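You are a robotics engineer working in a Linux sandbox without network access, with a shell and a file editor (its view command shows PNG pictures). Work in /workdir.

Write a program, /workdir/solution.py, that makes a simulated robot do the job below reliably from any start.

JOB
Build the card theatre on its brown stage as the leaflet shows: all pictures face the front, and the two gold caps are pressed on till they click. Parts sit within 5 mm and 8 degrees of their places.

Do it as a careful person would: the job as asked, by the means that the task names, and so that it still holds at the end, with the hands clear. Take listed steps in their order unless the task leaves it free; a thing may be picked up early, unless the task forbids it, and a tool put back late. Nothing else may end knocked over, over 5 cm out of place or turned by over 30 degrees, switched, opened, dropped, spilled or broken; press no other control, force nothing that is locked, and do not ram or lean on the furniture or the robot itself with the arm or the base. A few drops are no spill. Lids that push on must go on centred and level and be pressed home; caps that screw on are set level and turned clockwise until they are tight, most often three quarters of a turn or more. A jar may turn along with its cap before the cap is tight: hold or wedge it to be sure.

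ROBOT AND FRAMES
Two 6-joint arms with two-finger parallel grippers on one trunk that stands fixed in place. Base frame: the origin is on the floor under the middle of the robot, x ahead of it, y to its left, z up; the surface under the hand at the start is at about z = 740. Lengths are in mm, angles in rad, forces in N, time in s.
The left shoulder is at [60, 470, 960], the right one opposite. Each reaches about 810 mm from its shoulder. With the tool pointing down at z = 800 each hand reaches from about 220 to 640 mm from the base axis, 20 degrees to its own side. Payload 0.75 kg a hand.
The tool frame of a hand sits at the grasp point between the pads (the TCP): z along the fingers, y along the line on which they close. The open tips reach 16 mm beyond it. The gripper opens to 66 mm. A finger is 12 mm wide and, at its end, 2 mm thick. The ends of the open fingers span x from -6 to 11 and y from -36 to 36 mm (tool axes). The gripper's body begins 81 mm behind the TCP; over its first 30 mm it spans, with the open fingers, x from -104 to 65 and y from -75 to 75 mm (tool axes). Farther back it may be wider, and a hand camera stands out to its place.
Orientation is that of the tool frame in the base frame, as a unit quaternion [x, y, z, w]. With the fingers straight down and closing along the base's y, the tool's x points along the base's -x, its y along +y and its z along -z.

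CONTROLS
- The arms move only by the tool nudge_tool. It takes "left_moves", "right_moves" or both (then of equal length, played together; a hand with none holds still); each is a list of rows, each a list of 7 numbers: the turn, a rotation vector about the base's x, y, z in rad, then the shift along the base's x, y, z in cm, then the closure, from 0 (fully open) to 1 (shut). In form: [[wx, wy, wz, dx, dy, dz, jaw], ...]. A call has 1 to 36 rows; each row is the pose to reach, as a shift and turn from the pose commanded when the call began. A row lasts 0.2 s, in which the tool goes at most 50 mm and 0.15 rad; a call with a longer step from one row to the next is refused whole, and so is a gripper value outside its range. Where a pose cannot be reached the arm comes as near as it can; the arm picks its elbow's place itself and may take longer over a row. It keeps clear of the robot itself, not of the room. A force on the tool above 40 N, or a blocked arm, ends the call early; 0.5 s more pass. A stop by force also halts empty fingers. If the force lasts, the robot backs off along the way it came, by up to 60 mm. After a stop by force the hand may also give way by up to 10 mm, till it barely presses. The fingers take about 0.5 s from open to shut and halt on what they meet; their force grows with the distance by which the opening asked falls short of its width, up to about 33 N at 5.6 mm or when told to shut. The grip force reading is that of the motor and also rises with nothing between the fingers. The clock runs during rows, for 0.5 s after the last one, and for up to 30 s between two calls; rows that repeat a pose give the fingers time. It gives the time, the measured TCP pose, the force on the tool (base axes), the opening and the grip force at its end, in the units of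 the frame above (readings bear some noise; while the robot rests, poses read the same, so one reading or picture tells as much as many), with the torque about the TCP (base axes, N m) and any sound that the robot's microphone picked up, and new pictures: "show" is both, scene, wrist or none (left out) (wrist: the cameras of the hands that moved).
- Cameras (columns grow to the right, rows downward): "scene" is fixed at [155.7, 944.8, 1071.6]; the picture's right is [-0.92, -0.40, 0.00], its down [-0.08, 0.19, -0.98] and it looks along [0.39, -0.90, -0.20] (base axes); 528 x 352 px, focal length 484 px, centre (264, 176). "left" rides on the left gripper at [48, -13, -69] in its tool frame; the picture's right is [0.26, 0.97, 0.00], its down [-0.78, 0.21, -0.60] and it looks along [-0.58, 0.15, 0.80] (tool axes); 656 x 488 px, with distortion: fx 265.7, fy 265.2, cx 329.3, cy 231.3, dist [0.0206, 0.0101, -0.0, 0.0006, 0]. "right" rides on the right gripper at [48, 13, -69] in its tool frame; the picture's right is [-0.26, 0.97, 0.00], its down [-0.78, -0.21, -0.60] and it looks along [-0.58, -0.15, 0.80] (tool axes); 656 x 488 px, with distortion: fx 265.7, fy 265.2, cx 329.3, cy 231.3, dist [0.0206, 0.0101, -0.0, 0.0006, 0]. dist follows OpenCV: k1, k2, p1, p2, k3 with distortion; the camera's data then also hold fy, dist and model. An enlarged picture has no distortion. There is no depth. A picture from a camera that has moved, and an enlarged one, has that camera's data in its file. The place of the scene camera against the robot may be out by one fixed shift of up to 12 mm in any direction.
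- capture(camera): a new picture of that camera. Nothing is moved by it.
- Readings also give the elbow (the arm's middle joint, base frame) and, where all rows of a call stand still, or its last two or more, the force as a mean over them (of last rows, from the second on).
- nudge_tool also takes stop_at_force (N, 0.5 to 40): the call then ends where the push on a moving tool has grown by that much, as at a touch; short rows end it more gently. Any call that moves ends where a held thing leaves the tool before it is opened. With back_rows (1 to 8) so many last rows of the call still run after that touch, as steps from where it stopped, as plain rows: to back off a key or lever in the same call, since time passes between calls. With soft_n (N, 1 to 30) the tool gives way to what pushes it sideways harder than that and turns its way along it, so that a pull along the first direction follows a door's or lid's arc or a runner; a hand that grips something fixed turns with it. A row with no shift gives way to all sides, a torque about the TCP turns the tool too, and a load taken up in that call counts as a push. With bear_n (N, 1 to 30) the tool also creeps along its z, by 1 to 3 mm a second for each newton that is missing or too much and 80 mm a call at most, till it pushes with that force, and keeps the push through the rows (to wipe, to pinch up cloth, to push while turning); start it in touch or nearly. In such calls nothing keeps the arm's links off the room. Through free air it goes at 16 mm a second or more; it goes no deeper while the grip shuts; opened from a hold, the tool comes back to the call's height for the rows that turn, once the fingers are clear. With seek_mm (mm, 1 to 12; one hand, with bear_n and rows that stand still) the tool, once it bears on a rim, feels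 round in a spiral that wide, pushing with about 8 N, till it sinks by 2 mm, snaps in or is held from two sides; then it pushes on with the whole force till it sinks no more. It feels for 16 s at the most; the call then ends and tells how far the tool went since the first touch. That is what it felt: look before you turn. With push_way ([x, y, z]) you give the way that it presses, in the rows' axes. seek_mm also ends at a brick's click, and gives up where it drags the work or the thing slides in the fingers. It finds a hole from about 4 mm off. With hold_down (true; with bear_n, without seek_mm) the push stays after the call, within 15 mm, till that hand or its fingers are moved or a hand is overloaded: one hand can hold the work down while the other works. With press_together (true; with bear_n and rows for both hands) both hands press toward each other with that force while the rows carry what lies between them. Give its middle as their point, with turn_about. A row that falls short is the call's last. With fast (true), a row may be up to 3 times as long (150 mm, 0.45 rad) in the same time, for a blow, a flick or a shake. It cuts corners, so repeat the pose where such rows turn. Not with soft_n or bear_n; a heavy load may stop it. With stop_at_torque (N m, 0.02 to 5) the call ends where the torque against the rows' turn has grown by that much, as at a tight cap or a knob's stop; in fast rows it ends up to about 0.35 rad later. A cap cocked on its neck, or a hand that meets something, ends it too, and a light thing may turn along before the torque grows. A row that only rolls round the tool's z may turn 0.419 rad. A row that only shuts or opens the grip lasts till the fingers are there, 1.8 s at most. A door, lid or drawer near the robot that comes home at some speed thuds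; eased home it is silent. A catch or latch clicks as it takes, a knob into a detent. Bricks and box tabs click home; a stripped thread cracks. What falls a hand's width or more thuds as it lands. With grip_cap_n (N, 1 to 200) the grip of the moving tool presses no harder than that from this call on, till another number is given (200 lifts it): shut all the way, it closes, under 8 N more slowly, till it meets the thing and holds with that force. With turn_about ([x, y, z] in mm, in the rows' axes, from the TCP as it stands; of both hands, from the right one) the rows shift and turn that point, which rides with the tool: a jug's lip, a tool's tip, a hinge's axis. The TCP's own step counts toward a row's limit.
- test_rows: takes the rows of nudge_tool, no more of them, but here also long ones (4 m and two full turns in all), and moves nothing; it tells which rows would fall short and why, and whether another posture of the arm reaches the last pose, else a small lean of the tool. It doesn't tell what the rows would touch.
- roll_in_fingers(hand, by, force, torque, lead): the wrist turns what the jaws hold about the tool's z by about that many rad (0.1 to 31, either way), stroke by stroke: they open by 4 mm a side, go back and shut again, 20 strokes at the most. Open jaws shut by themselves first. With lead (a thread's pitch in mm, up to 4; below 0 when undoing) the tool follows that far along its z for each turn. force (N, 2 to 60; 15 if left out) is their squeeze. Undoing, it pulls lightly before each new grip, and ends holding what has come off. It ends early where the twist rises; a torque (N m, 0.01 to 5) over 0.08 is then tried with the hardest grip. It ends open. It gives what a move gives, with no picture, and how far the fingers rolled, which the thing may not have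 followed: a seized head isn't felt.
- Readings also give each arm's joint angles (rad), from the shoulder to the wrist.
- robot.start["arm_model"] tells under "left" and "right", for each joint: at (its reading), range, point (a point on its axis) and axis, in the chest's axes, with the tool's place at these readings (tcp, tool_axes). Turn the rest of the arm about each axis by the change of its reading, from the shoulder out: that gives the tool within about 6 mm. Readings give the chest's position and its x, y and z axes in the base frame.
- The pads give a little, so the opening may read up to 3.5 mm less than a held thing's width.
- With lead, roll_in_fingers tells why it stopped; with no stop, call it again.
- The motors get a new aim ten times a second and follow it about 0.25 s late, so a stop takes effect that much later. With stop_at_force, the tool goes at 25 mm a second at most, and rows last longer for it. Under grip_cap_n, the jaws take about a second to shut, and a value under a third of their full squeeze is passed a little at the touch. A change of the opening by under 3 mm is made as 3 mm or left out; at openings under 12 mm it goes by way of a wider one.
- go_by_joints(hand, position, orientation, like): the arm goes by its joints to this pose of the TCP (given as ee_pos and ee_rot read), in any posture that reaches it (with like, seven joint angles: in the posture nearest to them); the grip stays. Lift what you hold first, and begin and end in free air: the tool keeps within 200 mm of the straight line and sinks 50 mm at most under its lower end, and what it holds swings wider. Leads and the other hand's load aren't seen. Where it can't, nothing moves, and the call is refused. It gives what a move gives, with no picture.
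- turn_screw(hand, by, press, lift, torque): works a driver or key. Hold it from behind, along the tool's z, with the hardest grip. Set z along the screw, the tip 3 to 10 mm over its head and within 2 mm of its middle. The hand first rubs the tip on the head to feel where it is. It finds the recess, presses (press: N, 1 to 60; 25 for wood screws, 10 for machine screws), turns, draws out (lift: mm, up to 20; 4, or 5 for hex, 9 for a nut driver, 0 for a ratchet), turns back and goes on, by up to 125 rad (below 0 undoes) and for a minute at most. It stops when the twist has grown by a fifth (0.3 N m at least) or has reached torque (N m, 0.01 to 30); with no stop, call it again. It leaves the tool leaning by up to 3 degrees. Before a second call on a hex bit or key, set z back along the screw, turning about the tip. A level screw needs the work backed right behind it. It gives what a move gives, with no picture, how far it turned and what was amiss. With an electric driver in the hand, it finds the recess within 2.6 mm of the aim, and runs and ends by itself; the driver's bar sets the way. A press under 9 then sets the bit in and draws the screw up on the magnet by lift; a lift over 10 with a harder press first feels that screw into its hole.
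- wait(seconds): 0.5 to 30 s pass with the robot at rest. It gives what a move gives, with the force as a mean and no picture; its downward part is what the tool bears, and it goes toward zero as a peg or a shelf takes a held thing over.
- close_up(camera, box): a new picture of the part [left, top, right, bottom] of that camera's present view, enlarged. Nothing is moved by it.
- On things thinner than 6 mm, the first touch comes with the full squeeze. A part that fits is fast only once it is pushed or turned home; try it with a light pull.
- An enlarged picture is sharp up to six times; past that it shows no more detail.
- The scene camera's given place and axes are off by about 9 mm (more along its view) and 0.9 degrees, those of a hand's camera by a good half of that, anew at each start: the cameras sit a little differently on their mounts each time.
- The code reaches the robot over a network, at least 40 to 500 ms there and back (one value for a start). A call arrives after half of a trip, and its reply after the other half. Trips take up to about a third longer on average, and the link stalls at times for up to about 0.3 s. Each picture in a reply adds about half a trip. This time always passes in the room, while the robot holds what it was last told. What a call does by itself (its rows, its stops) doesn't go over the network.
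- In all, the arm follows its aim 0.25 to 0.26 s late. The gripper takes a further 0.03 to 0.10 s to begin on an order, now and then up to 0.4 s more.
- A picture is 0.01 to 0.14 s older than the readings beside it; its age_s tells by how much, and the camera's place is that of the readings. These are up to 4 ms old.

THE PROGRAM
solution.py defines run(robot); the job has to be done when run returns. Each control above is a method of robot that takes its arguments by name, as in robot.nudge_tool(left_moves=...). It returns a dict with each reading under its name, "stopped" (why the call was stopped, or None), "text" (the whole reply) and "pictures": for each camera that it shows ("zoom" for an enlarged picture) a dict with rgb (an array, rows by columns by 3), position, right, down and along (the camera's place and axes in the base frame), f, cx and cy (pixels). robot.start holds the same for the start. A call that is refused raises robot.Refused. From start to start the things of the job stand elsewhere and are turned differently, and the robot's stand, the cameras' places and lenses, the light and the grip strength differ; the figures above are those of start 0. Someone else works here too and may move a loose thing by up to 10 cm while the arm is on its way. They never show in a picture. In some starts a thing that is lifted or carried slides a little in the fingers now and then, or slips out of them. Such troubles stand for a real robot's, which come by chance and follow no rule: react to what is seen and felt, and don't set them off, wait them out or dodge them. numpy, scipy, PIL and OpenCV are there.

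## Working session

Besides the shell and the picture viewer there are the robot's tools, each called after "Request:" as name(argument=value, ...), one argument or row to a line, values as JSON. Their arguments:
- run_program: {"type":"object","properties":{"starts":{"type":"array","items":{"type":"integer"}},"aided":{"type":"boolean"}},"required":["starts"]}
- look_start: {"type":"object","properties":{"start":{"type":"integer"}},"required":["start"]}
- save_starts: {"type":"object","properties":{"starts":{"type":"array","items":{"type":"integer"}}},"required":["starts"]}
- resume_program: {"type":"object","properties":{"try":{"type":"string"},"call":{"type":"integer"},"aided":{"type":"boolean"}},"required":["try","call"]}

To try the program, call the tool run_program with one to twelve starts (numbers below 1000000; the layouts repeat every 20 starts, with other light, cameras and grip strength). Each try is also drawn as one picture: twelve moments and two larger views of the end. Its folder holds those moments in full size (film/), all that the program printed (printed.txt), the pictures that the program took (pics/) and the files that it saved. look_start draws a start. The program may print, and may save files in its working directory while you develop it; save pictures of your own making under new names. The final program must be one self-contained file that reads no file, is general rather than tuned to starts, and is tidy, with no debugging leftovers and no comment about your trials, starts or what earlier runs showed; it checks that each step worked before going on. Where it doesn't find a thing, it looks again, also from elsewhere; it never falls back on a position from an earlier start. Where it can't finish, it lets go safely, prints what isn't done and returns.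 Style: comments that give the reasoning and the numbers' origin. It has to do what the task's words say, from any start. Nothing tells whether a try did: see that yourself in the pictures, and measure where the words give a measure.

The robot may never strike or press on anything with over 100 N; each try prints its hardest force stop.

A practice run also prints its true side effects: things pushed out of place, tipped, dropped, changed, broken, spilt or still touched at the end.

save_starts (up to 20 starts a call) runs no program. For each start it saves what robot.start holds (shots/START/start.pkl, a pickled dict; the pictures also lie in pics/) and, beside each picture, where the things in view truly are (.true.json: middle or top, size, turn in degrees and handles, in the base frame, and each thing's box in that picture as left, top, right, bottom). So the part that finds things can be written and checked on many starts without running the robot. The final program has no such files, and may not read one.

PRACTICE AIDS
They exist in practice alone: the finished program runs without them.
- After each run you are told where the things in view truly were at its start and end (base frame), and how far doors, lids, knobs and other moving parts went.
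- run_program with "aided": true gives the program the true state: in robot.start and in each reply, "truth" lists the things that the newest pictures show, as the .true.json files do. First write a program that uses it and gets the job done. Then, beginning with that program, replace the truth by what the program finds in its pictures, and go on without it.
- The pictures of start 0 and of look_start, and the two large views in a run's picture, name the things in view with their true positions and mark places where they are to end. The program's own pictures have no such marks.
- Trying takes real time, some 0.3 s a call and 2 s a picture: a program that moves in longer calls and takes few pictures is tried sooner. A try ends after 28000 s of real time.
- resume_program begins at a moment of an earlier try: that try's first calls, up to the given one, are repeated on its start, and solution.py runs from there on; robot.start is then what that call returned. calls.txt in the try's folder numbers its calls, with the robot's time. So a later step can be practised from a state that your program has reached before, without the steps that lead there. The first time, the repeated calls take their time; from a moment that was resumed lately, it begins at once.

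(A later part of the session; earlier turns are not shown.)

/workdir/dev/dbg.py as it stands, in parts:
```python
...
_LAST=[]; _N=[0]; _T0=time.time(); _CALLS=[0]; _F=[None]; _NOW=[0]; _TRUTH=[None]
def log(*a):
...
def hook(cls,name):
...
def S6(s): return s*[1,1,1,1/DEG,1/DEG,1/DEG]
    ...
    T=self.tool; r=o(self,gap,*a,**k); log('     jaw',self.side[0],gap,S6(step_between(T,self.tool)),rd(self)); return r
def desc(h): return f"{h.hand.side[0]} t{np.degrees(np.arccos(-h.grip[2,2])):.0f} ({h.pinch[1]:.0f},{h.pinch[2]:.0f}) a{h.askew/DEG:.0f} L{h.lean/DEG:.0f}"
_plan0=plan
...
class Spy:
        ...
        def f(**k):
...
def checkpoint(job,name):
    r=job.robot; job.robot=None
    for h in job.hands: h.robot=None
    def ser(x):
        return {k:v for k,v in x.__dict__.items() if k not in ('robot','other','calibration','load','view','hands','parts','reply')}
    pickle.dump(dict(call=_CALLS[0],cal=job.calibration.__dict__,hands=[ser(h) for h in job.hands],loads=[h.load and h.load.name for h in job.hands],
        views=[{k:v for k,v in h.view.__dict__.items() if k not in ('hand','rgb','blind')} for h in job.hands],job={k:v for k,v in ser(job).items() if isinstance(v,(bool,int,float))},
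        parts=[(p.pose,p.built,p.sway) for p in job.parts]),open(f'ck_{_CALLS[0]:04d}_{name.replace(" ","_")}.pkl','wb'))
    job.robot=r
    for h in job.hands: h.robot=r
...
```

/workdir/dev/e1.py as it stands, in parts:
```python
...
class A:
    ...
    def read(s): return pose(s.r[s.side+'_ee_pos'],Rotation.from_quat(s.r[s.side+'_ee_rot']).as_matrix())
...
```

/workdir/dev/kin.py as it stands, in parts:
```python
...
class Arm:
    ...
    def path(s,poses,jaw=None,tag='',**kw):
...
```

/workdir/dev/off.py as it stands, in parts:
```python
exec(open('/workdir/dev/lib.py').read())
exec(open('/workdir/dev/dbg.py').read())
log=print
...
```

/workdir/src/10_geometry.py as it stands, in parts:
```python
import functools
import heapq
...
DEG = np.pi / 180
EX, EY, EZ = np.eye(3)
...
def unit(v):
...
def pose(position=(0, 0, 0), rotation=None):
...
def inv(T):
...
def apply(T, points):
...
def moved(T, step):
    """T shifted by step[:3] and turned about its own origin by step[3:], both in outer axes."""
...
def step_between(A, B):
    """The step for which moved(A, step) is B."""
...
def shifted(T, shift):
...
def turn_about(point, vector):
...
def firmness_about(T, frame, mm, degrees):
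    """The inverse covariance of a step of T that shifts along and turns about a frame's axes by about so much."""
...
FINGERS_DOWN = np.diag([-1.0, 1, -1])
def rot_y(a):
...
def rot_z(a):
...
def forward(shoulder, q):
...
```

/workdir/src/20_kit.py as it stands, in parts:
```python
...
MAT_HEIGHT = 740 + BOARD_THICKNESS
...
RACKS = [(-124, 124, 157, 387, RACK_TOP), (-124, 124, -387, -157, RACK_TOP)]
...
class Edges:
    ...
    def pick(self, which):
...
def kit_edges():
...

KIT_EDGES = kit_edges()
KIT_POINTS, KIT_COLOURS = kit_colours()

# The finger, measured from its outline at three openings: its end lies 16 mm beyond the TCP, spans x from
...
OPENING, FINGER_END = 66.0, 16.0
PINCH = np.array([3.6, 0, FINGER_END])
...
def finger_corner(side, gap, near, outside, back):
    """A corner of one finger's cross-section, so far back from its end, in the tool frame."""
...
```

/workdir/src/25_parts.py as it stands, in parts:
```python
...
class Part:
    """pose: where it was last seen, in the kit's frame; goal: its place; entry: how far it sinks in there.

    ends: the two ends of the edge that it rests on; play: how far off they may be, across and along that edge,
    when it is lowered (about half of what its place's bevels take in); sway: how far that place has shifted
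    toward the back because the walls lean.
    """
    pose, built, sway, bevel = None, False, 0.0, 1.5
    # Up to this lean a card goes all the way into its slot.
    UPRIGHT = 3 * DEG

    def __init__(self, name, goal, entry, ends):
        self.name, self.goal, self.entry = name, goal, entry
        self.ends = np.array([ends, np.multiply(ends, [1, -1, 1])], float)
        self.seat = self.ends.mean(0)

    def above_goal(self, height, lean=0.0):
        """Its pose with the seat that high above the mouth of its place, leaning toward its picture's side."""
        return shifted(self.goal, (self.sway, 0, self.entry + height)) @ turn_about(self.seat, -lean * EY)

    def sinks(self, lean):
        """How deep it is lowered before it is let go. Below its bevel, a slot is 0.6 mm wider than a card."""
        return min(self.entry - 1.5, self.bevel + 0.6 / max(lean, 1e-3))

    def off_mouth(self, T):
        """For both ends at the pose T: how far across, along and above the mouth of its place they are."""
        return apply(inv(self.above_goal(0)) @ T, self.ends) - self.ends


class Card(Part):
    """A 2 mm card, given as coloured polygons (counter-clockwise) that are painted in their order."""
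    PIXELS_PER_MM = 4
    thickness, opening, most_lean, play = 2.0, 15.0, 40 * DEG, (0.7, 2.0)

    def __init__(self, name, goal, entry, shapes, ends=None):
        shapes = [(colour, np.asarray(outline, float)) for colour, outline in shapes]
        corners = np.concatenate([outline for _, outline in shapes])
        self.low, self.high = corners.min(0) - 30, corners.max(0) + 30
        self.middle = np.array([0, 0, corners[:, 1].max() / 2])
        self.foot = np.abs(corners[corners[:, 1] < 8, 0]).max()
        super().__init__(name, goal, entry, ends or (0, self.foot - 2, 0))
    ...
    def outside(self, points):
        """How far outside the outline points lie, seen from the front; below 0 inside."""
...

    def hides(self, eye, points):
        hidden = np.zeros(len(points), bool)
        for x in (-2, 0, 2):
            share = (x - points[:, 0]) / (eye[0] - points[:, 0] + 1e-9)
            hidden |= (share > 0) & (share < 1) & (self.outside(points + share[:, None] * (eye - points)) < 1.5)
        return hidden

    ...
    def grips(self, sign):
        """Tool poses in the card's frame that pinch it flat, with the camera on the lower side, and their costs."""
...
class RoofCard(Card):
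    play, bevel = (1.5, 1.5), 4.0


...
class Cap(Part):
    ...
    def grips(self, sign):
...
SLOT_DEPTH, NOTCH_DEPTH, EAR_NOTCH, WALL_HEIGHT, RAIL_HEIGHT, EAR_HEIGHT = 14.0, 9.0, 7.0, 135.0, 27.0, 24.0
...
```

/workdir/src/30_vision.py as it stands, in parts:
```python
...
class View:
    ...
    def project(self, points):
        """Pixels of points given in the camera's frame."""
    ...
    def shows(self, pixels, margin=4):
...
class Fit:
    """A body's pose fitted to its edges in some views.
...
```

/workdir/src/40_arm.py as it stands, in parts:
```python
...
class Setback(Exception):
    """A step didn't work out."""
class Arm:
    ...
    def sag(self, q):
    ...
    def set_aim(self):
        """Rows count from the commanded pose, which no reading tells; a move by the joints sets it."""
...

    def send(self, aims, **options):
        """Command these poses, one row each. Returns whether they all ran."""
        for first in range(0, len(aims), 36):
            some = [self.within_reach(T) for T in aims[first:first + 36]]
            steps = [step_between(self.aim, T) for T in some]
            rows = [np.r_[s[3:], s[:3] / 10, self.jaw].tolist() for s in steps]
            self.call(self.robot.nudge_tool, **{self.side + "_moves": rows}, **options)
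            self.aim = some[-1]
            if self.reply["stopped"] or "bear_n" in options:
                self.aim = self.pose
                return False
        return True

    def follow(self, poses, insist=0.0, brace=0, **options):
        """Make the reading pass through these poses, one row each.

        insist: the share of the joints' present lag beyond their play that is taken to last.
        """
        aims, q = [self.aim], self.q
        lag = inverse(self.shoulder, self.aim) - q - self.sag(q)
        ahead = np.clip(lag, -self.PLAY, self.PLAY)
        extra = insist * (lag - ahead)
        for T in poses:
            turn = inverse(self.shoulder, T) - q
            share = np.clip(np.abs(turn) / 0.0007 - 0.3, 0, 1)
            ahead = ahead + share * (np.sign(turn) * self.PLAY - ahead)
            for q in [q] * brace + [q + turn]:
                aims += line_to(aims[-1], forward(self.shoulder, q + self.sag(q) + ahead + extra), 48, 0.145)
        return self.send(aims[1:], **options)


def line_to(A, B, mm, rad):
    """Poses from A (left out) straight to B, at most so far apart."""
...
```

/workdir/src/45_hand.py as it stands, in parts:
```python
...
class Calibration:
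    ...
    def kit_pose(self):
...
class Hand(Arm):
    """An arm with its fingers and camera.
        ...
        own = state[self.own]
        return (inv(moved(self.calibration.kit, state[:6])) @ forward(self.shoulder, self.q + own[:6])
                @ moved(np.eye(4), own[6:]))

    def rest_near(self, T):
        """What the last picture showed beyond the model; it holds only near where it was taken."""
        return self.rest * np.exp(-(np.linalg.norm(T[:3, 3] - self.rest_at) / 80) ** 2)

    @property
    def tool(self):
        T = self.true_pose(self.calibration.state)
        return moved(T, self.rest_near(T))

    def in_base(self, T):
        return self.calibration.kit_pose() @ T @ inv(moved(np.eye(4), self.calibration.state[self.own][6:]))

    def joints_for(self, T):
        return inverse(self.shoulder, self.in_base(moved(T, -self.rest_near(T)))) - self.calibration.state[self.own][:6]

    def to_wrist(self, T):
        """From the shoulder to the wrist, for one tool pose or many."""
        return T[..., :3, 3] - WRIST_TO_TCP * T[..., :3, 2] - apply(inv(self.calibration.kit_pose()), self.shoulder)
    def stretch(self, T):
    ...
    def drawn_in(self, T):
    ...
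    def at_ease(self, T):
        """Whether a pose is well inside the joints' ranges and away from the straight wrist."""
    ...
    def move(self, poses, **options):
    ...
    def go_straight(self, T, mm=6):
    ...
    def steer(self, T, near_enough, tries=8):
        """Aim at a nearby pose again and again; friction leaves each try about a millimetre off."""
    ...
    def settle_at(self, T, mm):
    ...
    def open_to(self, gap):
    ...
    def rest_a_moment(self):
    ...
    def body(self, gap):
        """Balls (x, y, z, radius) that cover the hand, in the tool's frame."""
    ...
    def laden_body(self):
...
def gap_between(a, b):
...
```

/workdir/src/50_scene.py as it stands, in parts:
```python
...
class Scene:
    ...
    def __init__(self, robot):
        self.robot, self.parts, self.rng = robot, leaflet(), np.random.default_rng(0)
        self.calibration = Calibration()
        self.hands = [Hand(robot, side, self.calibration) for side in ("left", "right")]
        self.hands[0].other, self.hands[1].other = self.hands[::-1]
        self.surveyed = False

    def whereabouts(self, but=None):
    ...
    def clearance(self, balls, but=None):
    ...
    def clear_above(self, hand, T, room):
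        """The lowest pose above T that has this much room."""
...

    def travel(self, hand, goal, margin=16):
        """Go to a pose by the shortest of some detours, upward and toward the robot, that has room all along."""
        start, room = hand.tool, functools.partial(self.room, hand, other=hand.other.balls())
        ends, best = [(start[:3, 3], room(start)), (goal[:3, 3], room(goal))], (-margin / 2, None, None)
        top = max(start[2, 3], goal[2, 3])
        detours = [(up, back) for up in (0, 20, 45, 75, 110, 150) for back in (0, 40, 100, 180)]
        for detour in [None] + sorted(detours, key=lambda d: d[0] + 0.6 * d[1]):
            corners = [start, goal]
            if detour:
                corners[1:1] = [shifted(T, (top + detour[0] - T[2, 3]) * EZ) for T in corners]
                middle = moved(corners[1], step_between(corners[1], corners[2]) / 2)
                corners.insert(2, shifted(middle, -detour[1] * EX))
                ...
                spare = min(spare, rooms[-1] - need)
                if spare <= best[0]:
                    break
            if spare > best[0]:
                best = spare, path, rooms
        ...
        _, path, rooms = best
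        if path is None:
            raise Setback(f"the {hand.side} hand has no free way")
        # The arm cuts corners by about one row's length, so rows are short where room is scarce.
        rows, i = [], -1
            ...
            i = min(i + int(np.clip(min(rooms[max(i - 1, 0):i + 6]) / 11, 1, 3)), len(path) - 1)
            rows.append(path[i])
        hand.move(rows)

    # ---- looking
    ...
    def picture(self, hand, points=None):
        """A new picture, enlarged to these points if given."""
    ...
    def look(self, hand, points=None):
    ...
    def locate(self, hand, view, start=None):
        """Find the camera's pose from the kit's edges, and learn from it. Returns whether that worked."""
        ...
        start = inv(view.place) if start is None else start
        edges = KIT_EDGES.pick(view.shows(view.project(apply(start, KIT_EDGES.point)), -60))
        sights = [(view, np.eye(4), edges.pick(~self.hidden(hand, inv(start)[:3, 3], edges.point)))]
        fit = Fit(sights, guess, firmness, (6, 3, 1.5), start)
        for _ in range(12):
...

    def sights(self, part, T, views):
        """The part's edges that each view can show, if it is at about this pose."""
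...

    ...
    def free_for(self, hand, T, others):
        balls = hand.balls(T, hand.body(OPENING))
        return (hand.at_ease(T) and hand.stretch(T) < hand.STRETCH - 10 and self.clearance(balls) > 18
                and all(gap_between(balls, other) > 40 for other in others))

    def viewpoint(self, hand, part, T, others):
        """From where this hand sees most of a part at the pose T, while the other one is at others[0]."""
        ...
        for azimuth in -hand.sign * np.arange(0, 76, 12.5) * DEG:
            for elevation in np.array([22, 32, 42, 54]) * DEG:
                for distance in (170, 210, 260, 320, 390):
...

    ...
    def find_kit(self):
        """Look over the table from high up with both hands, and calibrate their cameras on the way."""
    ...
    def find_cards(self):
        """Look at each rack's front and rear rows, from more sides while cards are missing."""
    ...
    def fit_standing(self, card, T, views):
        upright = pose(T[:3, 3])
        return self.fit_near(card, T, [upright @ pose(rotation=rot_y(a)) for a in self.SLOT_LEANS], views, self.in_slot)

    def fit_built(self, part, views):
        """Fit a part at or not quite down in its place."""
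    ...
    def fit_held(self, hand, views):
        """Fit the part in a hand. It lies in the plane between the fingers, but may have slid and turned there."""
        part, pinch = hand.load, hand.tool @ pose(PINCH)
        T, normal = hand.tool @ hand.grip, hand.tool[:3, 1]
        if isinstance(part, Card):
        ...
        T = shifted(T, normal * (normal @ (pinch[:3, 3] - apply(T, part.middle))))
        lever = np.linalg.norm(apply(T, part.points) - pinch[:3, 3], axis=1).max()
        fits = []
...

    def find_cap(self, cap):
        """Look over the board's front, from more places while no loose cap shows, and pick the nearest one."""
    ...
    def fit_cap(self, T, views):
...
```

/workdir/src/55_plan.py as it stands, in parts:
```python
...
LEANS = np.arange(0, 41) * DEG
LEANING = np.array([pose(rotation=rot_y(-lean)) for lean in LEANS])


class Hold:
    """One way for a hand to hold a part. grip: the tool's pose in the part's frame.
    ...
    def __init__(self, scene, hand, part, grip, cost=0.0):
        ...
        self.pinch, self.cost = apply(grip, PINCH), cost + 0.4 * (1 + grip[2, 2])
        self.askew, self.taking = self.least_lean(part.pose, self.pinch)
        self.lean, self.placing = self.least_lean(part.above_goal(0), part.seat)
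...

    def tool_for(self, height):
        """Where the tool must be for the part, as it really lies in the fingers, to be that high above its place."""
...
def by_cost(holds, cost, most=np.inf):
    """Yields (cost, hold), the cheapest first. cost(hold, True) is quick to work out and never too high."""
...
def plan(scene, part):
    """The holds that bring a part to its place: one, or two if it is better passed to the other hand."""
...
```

```bash
cd /workdir && python3 - <<'EOF'
s=open('src/40_arm.py').read()
s=s.replace("def follow(self, poses, insist=0.0, brace=0, **options):","def follow(self, poses, insist=0.0, **options):")
s=s.replace('''            ahead = ahead + share * (np.sign(turn) * self.PLAY - ahead)
            for q in [q] * brace + [q + turn]:
                aims += line_to(aims[-1], forward(self.shoulder, q + self.sag(q) + ahead + extra), 48, 0.145)
''','''            q, ahead = q + turn, ahead + share * (np.sign(turn) * self.PLAY - ahead)
            aims += line_to(aims[-1], forward(self.shoulder, q + self.sag(q) + ahead + extra), 48, 0.145)
''')
open('src/40_arm.py','w').write(s)

s=open('src/20_kit.py').read()
s=s.replace("KIT_EDGES = kit_edges()\n","KIT_EDGES = kit_edges()\nON_STAGE = (np.abs(KIT_EDGES.point[:, 1]) < RACKS[0][2] - 1) & (KIT_EDGES.point[:, 2] > 1)\n")
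open('src/20_kit.py','w').write(s)

s=open('src/25_parts.py').read()
s=s.replace("        self.name, self.goal, self.entry = name, goal, entry\n","        self.name, self.goal, self.on_stage, self.entry = name, goal, goal, entry\n")
open('src/25_parts.py','w').write(s)

s=open('src/50_scene.py').read()
s=s.replace("        self.surveyed = False\n","        self.stage, self.surveyed = np.eye(4), False\n",1)
s=s.replace('''    def travel(self, hand, goal, margin=16):
        """Go to a pose by the shortest of some detours, upward and toward the robot, that has room all along."""
''','''    def travel(self, hand, goal):
        """Go to a pose. Where there is no way, first the other hand and then this one stands aside."""
        for first in (None, hand.other, hand):
            if first:
                self.stand_aside(first)
            rows = self.route(hand, goal)
            if rows:
                return hand.move(rows)
        raise Setback(f"the {hand.side} hand has no free way")

    def stand_aside(self, hand):
        aside = pose((350, 380 * hand.sign, 1080), rot_z(-hand.sign * 45 * DEG) @ FINGERS_DOWN)
        hand.move(self.route(hand, inv(self.calibration.kit_pose()) @ aside))

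    def make_way(self, hand, T):
        """Get the other hand away from a pose and from the space above it."""
        if any(gap_between(hand.balls(shifted(T, shift), hand.laden_body()), hand.other.balls()) < 40
               for shift in ((0, 0, 0), (-35, 0, 50), (-15, 0, 110))):
            self.stand_aside(hand.other)

    def route(self, hand, goal, margin=16):
        """Poses along the shortest of some detours, upward and toward the robot, that has room all along."""
''')
s=s.replace('''        if path is None:
            raise Setback(f"the {hand.side} hand has no free way")
''','').replace("(-margin / 2, None, None)","(-margin / 3, [], [])").replace('''            rows.append(path[i])
        hand.move(rows)
''','''            rows.append(path[i])
        return rows
''')
s=s.replace('''        edges = KIT_EDGES.pick(view.shows(view.project(apply(start, KIT_EDGES.point)), -60))
        sights = [(view, np.eye(4), edges.pick(~self.hidden(hand, inv(start)[:3, 3], edges.point)))]
''','''        edges = copy.copy(KIT_EDGES)
        edges.point = np.where(ON_STAGE[:, None], apply(self.stage, edges.point), edges.point)
        edges = edges.pick(view.shows(view.project(apply(start, edges.point)), -60))
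        sights = [(view, np.eye(4), edges.pick(~self.hidden(hand, inv(start)[:3, 3], edges.point)))]
''')
s=s.replace('''    def sights(self, part, T, views):''','''    def track_stage(self, view):
        """The stage has a millimetre of play between its cleats, which is as much as a slot forgives."""
        seen = ~self.hidden(view.hand, view.place[:3, 3], KIT_EDGES.point)
        board = Fit([(view, view.place, KIT_EDGES.pick(seen & ~ON_STAGE))], np.eye(4),
                    firmness_about(np.eye(4), view.place, (1, 1, 1), (0.3, 0.3, 0.3)), (3, 1.5))
        stage = Fit([(view, inv(board.pose) @ view.place, KIT_EDGES.pick(seen & ON_STAGE))], self.stage,
                    firmness_about(self.stage, self.stage, (0.3, 0.3, 0.001), (0.001, 0.001, 0.15)), (3, 1.5))
        if board.found > 120 and stage.found > 100:
            self.stage = stage.pose
            for part in self.parts:
                part.goal = self.stage @ part.on_stage

    def sights(self, part, T, views):''')
s=s.replace('''        balls = hand.balls(T, hand.body(OPENING))
        return (hand.at_ease(T) and hand.stretch(T) < hand.STRETCH - 10 and self.clearance(balls) > 18
                and all(gap_between(balls, other) > 40 for other in others))''','''        """Whether a hand can look from a pose. A wrist that bends upward would have to flip on the way there."""
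        balls, q = hand.balls(T, hand.body(OPENING)), hand.joints_for(T)
        return (hand.at_ease(T) and abs(q[3]) < 1.3 + 0.4 * (q[4] > 0.7) and q[4] > 0.3
                and hand.stretch(T) < hand.STRETCH - 10 and self.clearance(balls) > 18
                and all(gap_between(balls, other) > 40 for other in others))''')
s=s.replace("np.array([22, 32, 42, 54]) * DEG","np.array([22, 32, 42, 50, 58]) * DEG")
s=s.replace('''        upright = pose(T[:3, 3])
''','''        upright = pose(T[:3, 3], rot_z(np.arctan2(T[1, 0], T[0, 0])))
''')
open('src/50_scene.py','w').write(s)

s=open('src/55_plan.py').read()
s=s.replace('''LEANING = np.array([pose(rotation=rot_y(-lean)) for lean in LEANS])
''','''LEANING = np.array([pose(rotation=rot_y(-lean)) for lean in LEANS])
SKEWING = {sign: np.array([turn_about(PINCH, -sign * lean * EX) for lean in LEANS]) for sign in (-1, 1)}
''')
a=s.index("        self.askew, self.taking = "); b=s.index("    def tool_for(")
s=s[:a]+'''        self.askew, self.taking = self.first_in_reach(part.pose @ grip @ SKEWING[hand.sign], 15)
        self.lean, self.placing = self.first_in_reach(
            part.above_goal(0) @ pose(part.seat) @ LEANING @ pose(-part.seat) @ grip, 8)

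    def first_in_reach(self, tools, rise):
        within = self.hand.stretch(np.array([pose(-8 * EZ), pose(rise * EZ)])[:, None] @ tools).max(0) <= Hand.STRETCH
        return (LEANS[within.argmax()], tools[within.argmax()]) if within.any() else (np.inf, tools[-1])

'''+s[b:]
open('src/55_plan.py','w').write(s)
EOF
sed -i 's/^import functools/import copy\nimport functools/' src/10_geometry.py
cat > src/60_job.py <<'EOF'

# ----------------------------------------------------------------------------------------------
# The job
# ----------------------------------------------------------------------------------------------

class Job(Scene):

    def build(self, part):
        hand = next((hand for hand in self.hands if hand.load is part), None) or self.fetch(part)
        hold = self.carry(hand)
        if isinstance(part, Cap):
            self.press_on(hold)
        else:
            self.slide_in(hold)
        self.check(hold)

    # ---- taking

    def fetch(self, part):
        """Get a part into the hand that is to put it in, and return that hand."""
        if isinstance(part, Cap):
            self.find_cap(part)
        elif part.pose is None:
            self.find_cards()
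        if part.pose is None:
            raise Setback(f"the {part.name} isn't to be seen")
        holds = plan(self, part)
        self.take(holds[0])
        if len(holds) > 1:
            self.pass_over(*holds)
        return holds[-1].hand

    def take(self, hold):
        hand, part = hold.hand, hold.part
        self.make_way(hand, hold.taking)
        hand.jaw = 1 - hold.opening / OPENING
        # Only from a little in front does the hand's own camera see a card's picture.
        self.travel(hand, self.clear_above(hand, shifted(hold.taking, (-35 * isinstance(part, Card), 0, 30)), 14))
        view = self.look(hand)
        fit = self.fit_standing(part, part.pose, [view]) if isinstance(part, Card) else self.fit_cap(part.pose, [view])
        if fit.share < 0.5:
            part.pose = None
            raise Setback(f"the {part.name} is no longer where it was")
        part.pose = fit.pose
        self.reach_down(hand, shifted(hold.taking, apply(part.pose, hold.pinch) - apply(hold.taking, PINCH)))
        self.grasp(hand, part)
        # The far end may lag behind in the slot.
        self.rise(hand, SLOT_DEPTH + 10 + hand.doubt * np.abs(part.points[:, 1] - hold.pinch[1]).max())
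        hand.grip = part.between_fingers(hand.grip)

    def reach_down(self, hand, T):
        above = self.clear_above(hand, shifted(T, 12 * EZ), 9)
        self.travel(hand, above)
        hand.settle_at(above, 2)
        hand.go_straight(shifted(T, 2 * EZ), 5)
        hand.settle_at(T, 1)

    def grasp(self, hand, part):
        hand.open_to(0)
        if hand.gap < 0.4 * part.thickness:
            raise Setback(f"the {hand.side} hand missed the {part.name}")
        hand.load, hand.grip, hand.doubt = part, inv(hand.tool) @ part.pose, 0.15

    def rise(self, hand, mm):
        hand.go_straight(hand.drawn_in(shifted(hand.tool, mm * EZ)))

    def withdraw(self, hand):
        hand.go_straight(self.clear_above(hand, hand.tool, 9))

    def pass_over(self, giving, taking):
        """Pass a card from hand to hand, upright and in front of the chest."""
        part, giver, taker = giving.part, giving.hand, taking.hand
        T = inv(self.calibration.kit_pose()) @ pose((400, 0, MAT_HEIGHT + 130))
        self.stand_aside(taker)
        self.travel(giver, self.clear_above(giver, T @ inv(giver.grip), 30))
        self.watch(taker, part, giver.tool @ giver.grip, [giver.tool])
        self.measure(giver)
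        taker.jaw = 1 - (part.opening + 6) / OPENING
        back = pose(-(25 + np.ptp(part.points[:, 2]) / 10 - part.outside(taking.pinch)) * EZ)
        self.travel(taker, giver.tool @ giver.grip @ taking.grip @ back)
        taker.settle_at(giver.tool @ giver.grip @ taking.grip @ back, 2)
        taker.go_straight(giver.tool @ giver.grip @ taking.grip, 5)
        taker.settle_at(giver.tool @ giver.grip @ taking.grip, 1)
        part.pose = giver.tool @ giver.grip
        self.grasp(taker, part)
        giver.open_to(part.opening + 6)
        giver.load = None
        giver.go_straight(giver.tool @ pose(-50 * EZ))
        self.stand_aside(giver)

    # ---- putting in

    def watch(self, viewer, part, T, tools):
        """Send the free hand to where it sees a part at the pose T, clear of the other one at these poses."""
        self.travel(viewer, self.viewpoint(viewer, part, T, [viewer.other.balls(tool) for tool in tools]))
        viewer.open_to(OPENING)
        view = self.look(viewer)
        self.track_stage(view)
        return view

    def sways(self, view):
        """How far toward the back the tops of the two walls stand."""
        walls = [part for part in self.parts if isinstance(part, Wall)]
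        for wall in walls:
            fit = self.fit_standing(wall, wall.goal, [view])
            if fit.share > 0.5:
                wall.pose = fit.pose
        return [apply(wall.pose, (WALL_HEIGHT - NOTCH_DEPTH) * EZ)[0] - wall.goal[0, 3] for wall in walls]

    def measure(self, hand, closely=False):
        """See how the part lies in the fingers, and return its pose. closely: also from the hand's own camera."""
        part = hand.load
        hand.rest_a_moment()
        points = apply(hand.tool @ hand.grip, part.points)
        views = [self.picture(hand.other, np.r_[points, points - 10 * EZ])] + ([self.picture(hand)] if closely else [])
        for view in views:
            self.locate(view.hand, view)
        fit = self.fit_held(hand, views if isinstance(part, Cap) else views[:1])
        if fit.share < 0.5:
            raise Setback(f"the {part.name} isn't to be seen in the fingers")
        hand.grip, hand.doubt = inv(hand.tool) @ fit.pose, 0.0
        return fit.pose

    def carry(self, hand):
        """Bring a hand's part to a few mm above its place, under the other hand's eye."""
        part = hand.load
        hold = Hold(self, hand, part, inv(hand.grip))
        self.make_way(hand, hold.placing)
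        self.travel(hand, self.clear_above(hand, hold.tool_for(25), 10))
        view = self.watch(hand.other, part, part.above_goal(3, hold.lean), [hold.placing, hand.tool])
        if isinstance(part, RoofCard):
            part.sway = np.mean(self.sways(view))
        self.measure(hand)
        hold = Hold(self, hand, part, inv(hand.grip))
        above = self.clear_above(hand, hold.tool_for(16), 8)
        self.travel(hand, above)
        hand.settle_at(above, 2)
        hand.go_straight(hold.tool_for(7), 5)
        self.measure(hand, True)
        return hold

    def lower(self, hold, depth):
        """Line the part up with its place and sink it in, going by the readings.

        A slot's mouth is narrower than the arm can hit. So a card lands 2 mm short of it and is drawn across it
        under a light push. It is drawn away from the shoulder, the way that the push alone would make it slide.
        """
        hand, part = hold.hand, hold.part
        outward = np.array([1, -0.6 * hand.sign, 0]) * part.sweeps

        def off():
            return part.off_mouth(hand.tool @ hand.grip)

        def at(out, height):
            return shifted(hold.tool_for(height), out * outward)

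        def sunk():
            return off()[:, 2].max() < -min(0.6 * depth, 3)

        for _ in range(3):
            hand.steer(at(-2, 3), lambda: (np.abs(off() + 2 * outward - 3 * EZ) < (*part.play, 2)).all(), 10)
            hand.move([at(*step) for step in ((-2, 2.5), (-2, -1), (-2, -3), (-1, -4), (0, -4.5), (1, -5), (2, -5), (3, -5), (0, -5))])
            if hand.steer(at(0, -5), sunk, 1):
                return hand.steer(at(0, -depth), lambda: off()[:, 2].mean() < 2 - depth, 3)

    def slide_in(self, hold):
        hand, part = hold.hand, hold.part
        depth = part.sinks(hold.lean)
        for _ in range(4):
            self.lower(hold, depth)
            off = part.off_mouth(self.measure(hand, True))
            if off[:, 2].max() < -0.5 * depth and np.abs(off[:, 0]).max() < 2 * part.play[0] + 1:
                break
            self.rise(hand, 7 - off[:, 2].min())
            self.measure(hand, True)
        else:
            raise Setback(f"the {part.name} doesn't go in")
        hand.relax()
        hand.load, part.pose = None, part.above_goal(-part.entry)
        if hold.lean > part.UPRIGHT and part.sweeps:
            self.push_upright(hold)
        else:
            hand.open_to(part.opening)
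        # Both walls are left leaning to the front, so that their notches lie as far apart as a rail's.
        if isinstance(part, Wall):
            free = hand.tool
            hand.go_straight(self.touching(hand, free, part, part.goal @ pose(rotation=rot_y(-1.7 * DEG)), 1), 2)
            part.pose = part.goal @ pose(rotation=rot_y(-2.7 * DEG))
            hand.go_straight(shifted(hand.tool, 4 * EX))
        self.withdraw(hand)

    @staticmethod
    def touching(hand, T, card, card_pose, side, gap=None):
        """T shifted along x until the front (side -1) or rear finger touches a card at that pose."""
        finger = side * np.sign(T[0, 1])
        points = [finger_corner(finger, gap or hand.gap, near, 0, back) for near in (0, 1) for back in range(0, 31, 3)]
        points = apply(inv(card_pose) @ T, points)
        points = points[card.outside(points) < max(card.outside(points).min() + 3, 0)]
        return shifted(T, side * (1 - (side * points[:, 0]).min()) * EX)

    def push_upright(self, hold):
        """A leaning card, its foot in the slot, slides in by itself as the front finger pushes it upright."""
        hand, part, start, gap = hold.hand, hold.part, hold.hand.tool, 18
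        flat = part.goal @ hold.grip
        flat = shifted(flat, (gap / 2, *(apply(start, PINCH) - apply(flat, PINCH))[1:]))
        end = self.touching(hand, hold.first_in_reach(flat @ SKEWING[hand.sign], 8)[1], part, part.above_goal(-8, DEG), -1, gap)
        for share in (0.35, 0.7, 1):
            hand.open_to(3 + share * (gap - 3))
            hand.go_straight(moved(start, share * step_between(start, end)), 3)
        hand.settle_at(end, 1.5)

    def press_on(self, hold):
        hand, part = hold.hand, hold.part
        self.lower(hold, 4)
        hand.send([hand.aim] * 10, bear_n=26, push_way=[0, 0, -1])
        hand.set_aim()
        hand.open_to(part.opening)
        hand.load, part.pose = None, part.goal
        self.withdraw(hand)

    def check(self, hold):
        part, viewer = hold.part, hold.hand.other
        view = self.look(viewer, apply(part.pose, part.points))
        fit = self.fit_built(part, [view])
        if fit.share < 0.5:
            part.pose = None
            raise Setback(f"the {part.name} isn't in its place")
        part.pose, part.built = fit.pose, True

    def straighten_roof(self):
        """Leaning walls shift the roof by 6 mm. Within 2 mm of upright they stand by themselves."""
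        arch = next(part for part in self.parts if part.name == "arch")
        holds = [Hold(self, hand, arch, *grip) for hand in self.hands for grip in arch.grips(hand.sign)]
        hold = next(by_cost([h for h in holds if h.pinch[2] > WALL_HEIGHT - 20], Hold.cost_to_take))[1]
        hand, viewer = hold.hand, hold.hand.other
        upright = shifted(hold.taking, apply(arch.goal, hold.pinch) - apply(hold.taking, PINCH))
        self.make_way(hand, upright)
        hand.jaw = 1 - 24 / OPENING
        self.travel(hand, self.clear_above(hand, shifted(upright, 30 * EZ), 14))
        view = self.watch(viewer, arch, arch.goal, [upright, hand.tool])
        for _ in range(5):
            if abs(self.sways(view)[1]) < 2.5:
                return
            self.reach_down(hand, upright)
            hand.open_to(3.5)
            for _ in range(4):
                sway = self.sways(self.look(viewer))[1]
                if abs(sway) < 0.9:
                    break
                hand.settle_at(shifted(hand.tool, -sway * EX), 0.6)
            hand.open_to(24)
            hand.go_straight(self.clear_above(hand, shifted(upright, 30 * EZ), 14))
            view = self.look(viewer)
        raise Setback("the roof doesn't stay straight")

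    def recover(self):
        """After a setback: take stock of what the hands hold, and get them into free air."""
        for hand in self.hands:
            hand.rest_a_moment()
            hand.set_aim()
            if hand.load and hand.gap < 0.4 * hand.load.thickness:
                hand.load.pose, hand.load = None, None
            if not hand.load and hand.gap < Card.opening - 3:
                hand.open_to(Card.opening)
            self.withdraw(hand)
EOF
python3 - <<'EOF'
s=open('/workdir/src/25_parts.py').read()
s=s.replace("pose, built, sway, bevel = None, False, 0.0, 1.5","pose, built, sway, bevel, sweeps = None, False, 0.0, 1.5, False")
s=s.replace("thickness, opening, most_lean, play = 2.0, 15.0, 40 * DEG, (0.7, 2.0)","thickness, opening, most_lean, play, sweeps = 2.0, 15.0, 40 * DEG, (0.9, 1.5), True")
s=s.replace("    play, bevel = (1.5, 1.5), 4.0\n","    play, bevel, sweeps = (1.5, 1.5), 4.0, False\n")
s=s.replace('''    def off_mouth(self, T):''','''    def between_fingers(self, T):
        """The pose in the tool frame that shut fingers give it, if they found it at T."""
        return shifted(T, -apply(T, self.middle)[1] * EY)

    def off_mouth(self, T):''')
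s=s.replace('''    def hides(self, eye, points):
        hidden = np.zeros''','''    def between_fingers(self, T):
        sine = np.cross(T[:3, 0], EY) * np.sign(T[1, 0])
        return super().between_fingers(turn_about(PINCH, unit(sine) * np.arcsin(np.linalg.norm(sine))) @ T)

    def hides(self, eye, points):
        hidden = np.zeros''')
open('/workdir/src/25_parts.py','w').write(s)
s=open('/workdir/src/50_scene.py').read()
a=s.index("        T, normal = hand.tool @ hand.grip"); b=s.index("        lever = np.linalg.norm(apply(T, part.points) - pinch")
s=s[:a]+"        T = hand.tool @ part.between_fingers(hand.grip)\n"+s[b:]
open('/workdir/src/50_scene.py','w').write(s)
s=open('/workdir/src/55_plan.py').read()
s=s.replace('''    def first_in_reach(self''','''    @property
    def opening(self):
        """Fingers that are askew need more room over the 25 mm by which they overlap the card."""
        return self.part.opening + round(25 * self.askew)

    def first_in_reach(self''')
open('/workdir/src/55_plan.py','w').write(s)
s=open('/workdir/src/40_arm.py').read()
s=s.replace('''    def send(self, aims''','''    def relax(self):
        """Stop pushing, so that the hand doesn't spring off when the fingers open."""
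        self.send(line_to(self.aim, forward(self.shoulder, self.q + self.sag(self.q)), 48, 0.145))

    def send(self, aims''')
open('/workdir/src/40_arm.py','w').write(s)
s=open('/workdir/dev/dbg.py').read()
s=s.replace("isinstance(v,(bool,int,float))","isinstance(v,(bool,int,float,np.ndarray))")
s=s.replace("def desc(h)",'''@hook(Scene,'track_stage')
def _(o,self,view):
    o(self,view); log('      stage',[(f.found,round(f.share,2)) for f in _LAST[-2:]],np.round(S6(step_between(np.eye(4),_LAST[-1].pose))[[0,1,5]],2).tolist())
def desc(h)''')
open('/workdir/dev/dbg.py','w').write(s)
EOF
cat > dev/e10.py <<'EOF'
def go(job,parts):
    for part in parts:
        if part.built: continue
        checkpoint(job,part.name)
        for k in range(2):
            try: job.build(part); break
            except Exception as e:
                if not isinstance(e,Setback): log(traceback.format_exc()[-900:])
                try: job.recover()
                except Setback: pass
        for h in job.hands:
            if h.load: h.open_to(20); h.load.pose=None; h.load=None
    checkpoint(job,'roof')
    try: job.straighten_roof()
    except Exception: log(traceback.format_exc()[-900:])
    for h in job.hands: job.stand_aside(h)
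def run(robot):
    job=Job(Spy(robot)); job.find_kit(); job.find_cards(); log([p.name for p in job.parts if p.pose is None])
    go(job,job.parts)
EOF
dev/build.sh dev/dbg.py dev/e10.py; (python3 dev/p1.py "[(600,35),(550,85)]" > /tmp/o1 & python3 dev/p1.py "[(600,-65),(550,-65)]" > /tmp/o2; wait); cat /tmp/o1 /tmp/o2
```

```text
1926 solution.py
(600, 35) 24 right c: l t40 (-1,6) a0 L0 | left ca: l t20 (0,5) a0 L0 | blue wa: l t40 (-1,23) a0 L5 | teal wa: r t32 (-27,28) a0 L36 > l t40 (32,25) a29 L18 | boat: r t40 (-2,58) a0 L38 > l t48 (7,47) ainf L27 | frog: r t48 (-3,38) a0 L14 | duck: l t48 (-11,45) a0 L6 | left re: l t24 (6,52) a0 L13 | right r: r t32 (7,56) a0 L21 | autumn : r t56 (-9,79) a0 L23 | blossom: l t56 (9,79) a0 L15 | backdro: l t56 (38,122) a16 L20 | arch: r t56 (-38,122) a16 L0 | right r: r t56 (-3,23) a0 L0 | left ra: l t40 (6,21) a0 L0 | purple : l t48 (33,33) a1 L20 | cream b: r t40 (-14,26) a2 L28 > l t56 (20,25) ainf L2
(550, 85) 17 right c: l t12 (0,5) a0 L0 | left ca: l t0 (0,5) a0 L0 | blue wa: l t16 (18,23) a0 L0 | teal wa: l t56 (8,28) a0 L0 | boat: r t40 (-2,58) a0 L36 > l t48 (8,44) ainf L4 | frog: r t48 (-3,38) a0 L9 | duck: l t32 (-1,34) a0 L0 | left re: l t24 (-7,47) a0 L0 | right r: l t48 (7,66) a8 L0 | autumn : r t56 (-9,79) a0 L16 | blossom: l t56 (3,79) a0 L0 | backdro: l t56 (56,120) a6 L3 | arch: r t56 (-27,122) a4 L0 | right r: r t56 (-3,23) a0 L0 | left ra: l t24 (-3,21) a0 L0 | purple : l t56 (15,29) a0 L0 | cream b: r t56 (-36,29) a0 L7
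(600, -65) 18 right c: r t12 (0,5) a0 L0 | left ca: r t36 (0,6) a0 L0 | blue wa: l t24 (18,19) a0 L34 > r t56 (-22,23) ainf L0 | teal wa: r t32 (-11,26) a0 L19 | boat: r t40 (1,55) a0 L21 | frog: r t56 (-2,39) a0 L0 | duck: l t40 (5,36) a0 L25 > r t48 (-8,50) a11 L5 | left re: l t32 (10,61) a0 L23 | right r: r t24 (-4,48) a0 L9 | autumn : r t56 (-3,79) a0 L12 | blossom: l t48 (1,85) a0 L30 | backdro: l t64 (22,125) a16 L37 > r t56 (-56,120) ainf L16 | arch: r t48 (-22,119) a17 L0 | right r: r t40 (1,21) a0 L0 | left ra: l t56 (36,23) a0 L0 | purple : l t40 (14,26) a3 Linf > r t56 (-52,25) ainf L11 | cream b: r t40 (-45,26) a1 L3
(550, -65) 19 right c: r t0 (0,5) a0 L0 | left ca: r t20 (0,5) a0 L0 | blue wa: l t40 (2,22) a0 L11 | teal wa: r t32 (-11,26) a0 L5 | boat: r t40 (1,55) a0 L8 | frog: r t32 (-3,37) a0 L0 | duck: r t56 (-8,50) a0 L0 | left re: l t32 (7,61) a0 L12 | right r: r t24 (7,47) a0 L0 | autumn : r t56 (2,83) a0 L0 | blossom: l t56 (9,79) a0 L14 | backdro: l t64 (86,123) a2 L13 | arch: r t40 (1,123) a4 L0 | right r: r t24 (3,21) a0 L0 | left ra: l t56 (-0,21) a0 L0 | purple : l t40 (14,26) a0 L34 > r t56 (-20,25) ainf L0 | cream b: r t40 (-14,26) a0 L0
```

```bash
cd /workdir && ls && ls src dev && wc -l src/* dev/dbg.py dev/e10.py && cat dev/build.sh
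```

```text
dev
pics
runs
shots
solution.py
src
start0
dev:
a3.py
a4.py
a5.py
a6.py
build.sh
bundle.py
dbg.py
e0.py
e1.py
e10.py
e11.py
e2.py
e3.py
e4.py
e5.py
e6.py
e7.py
e8.py
e9.py
fake.py
fitfinger.py
kin.py
lib.py
mont.py
off.py
old_arm.txt
ov.py
p1.py
poses.pkl
poses11.pkl
r1.py
showq.py
vis.py

src:
10_geometry.py
20_kit.py
25_parts.py
30_vision.py
40_arm.py
45_hand.py
50_scene.py
55_plan.py
60_job.py
  120 src/10_geometry.py
  137 src/20_kit.py
  297 src/25_parts.py
  247 src/30_vision.py
  102 src/40_arm.py
  140 src/45_hand.py
  384 src/50_scene.py
  110 src/55_plan.py
  265 src/60_job.py
  105 dev/dbg.py
   19 dev/e10.py
 1926 total
#!/bin/bash
# dev/build.sh [extra.py ...]: src modules + extra files -> solution.py
cd /workdir && cat src/*.py "$@" > solution.py && python3 -m py_compile solution.py && rm -rf __pycache__ && wc -l solution.py
```

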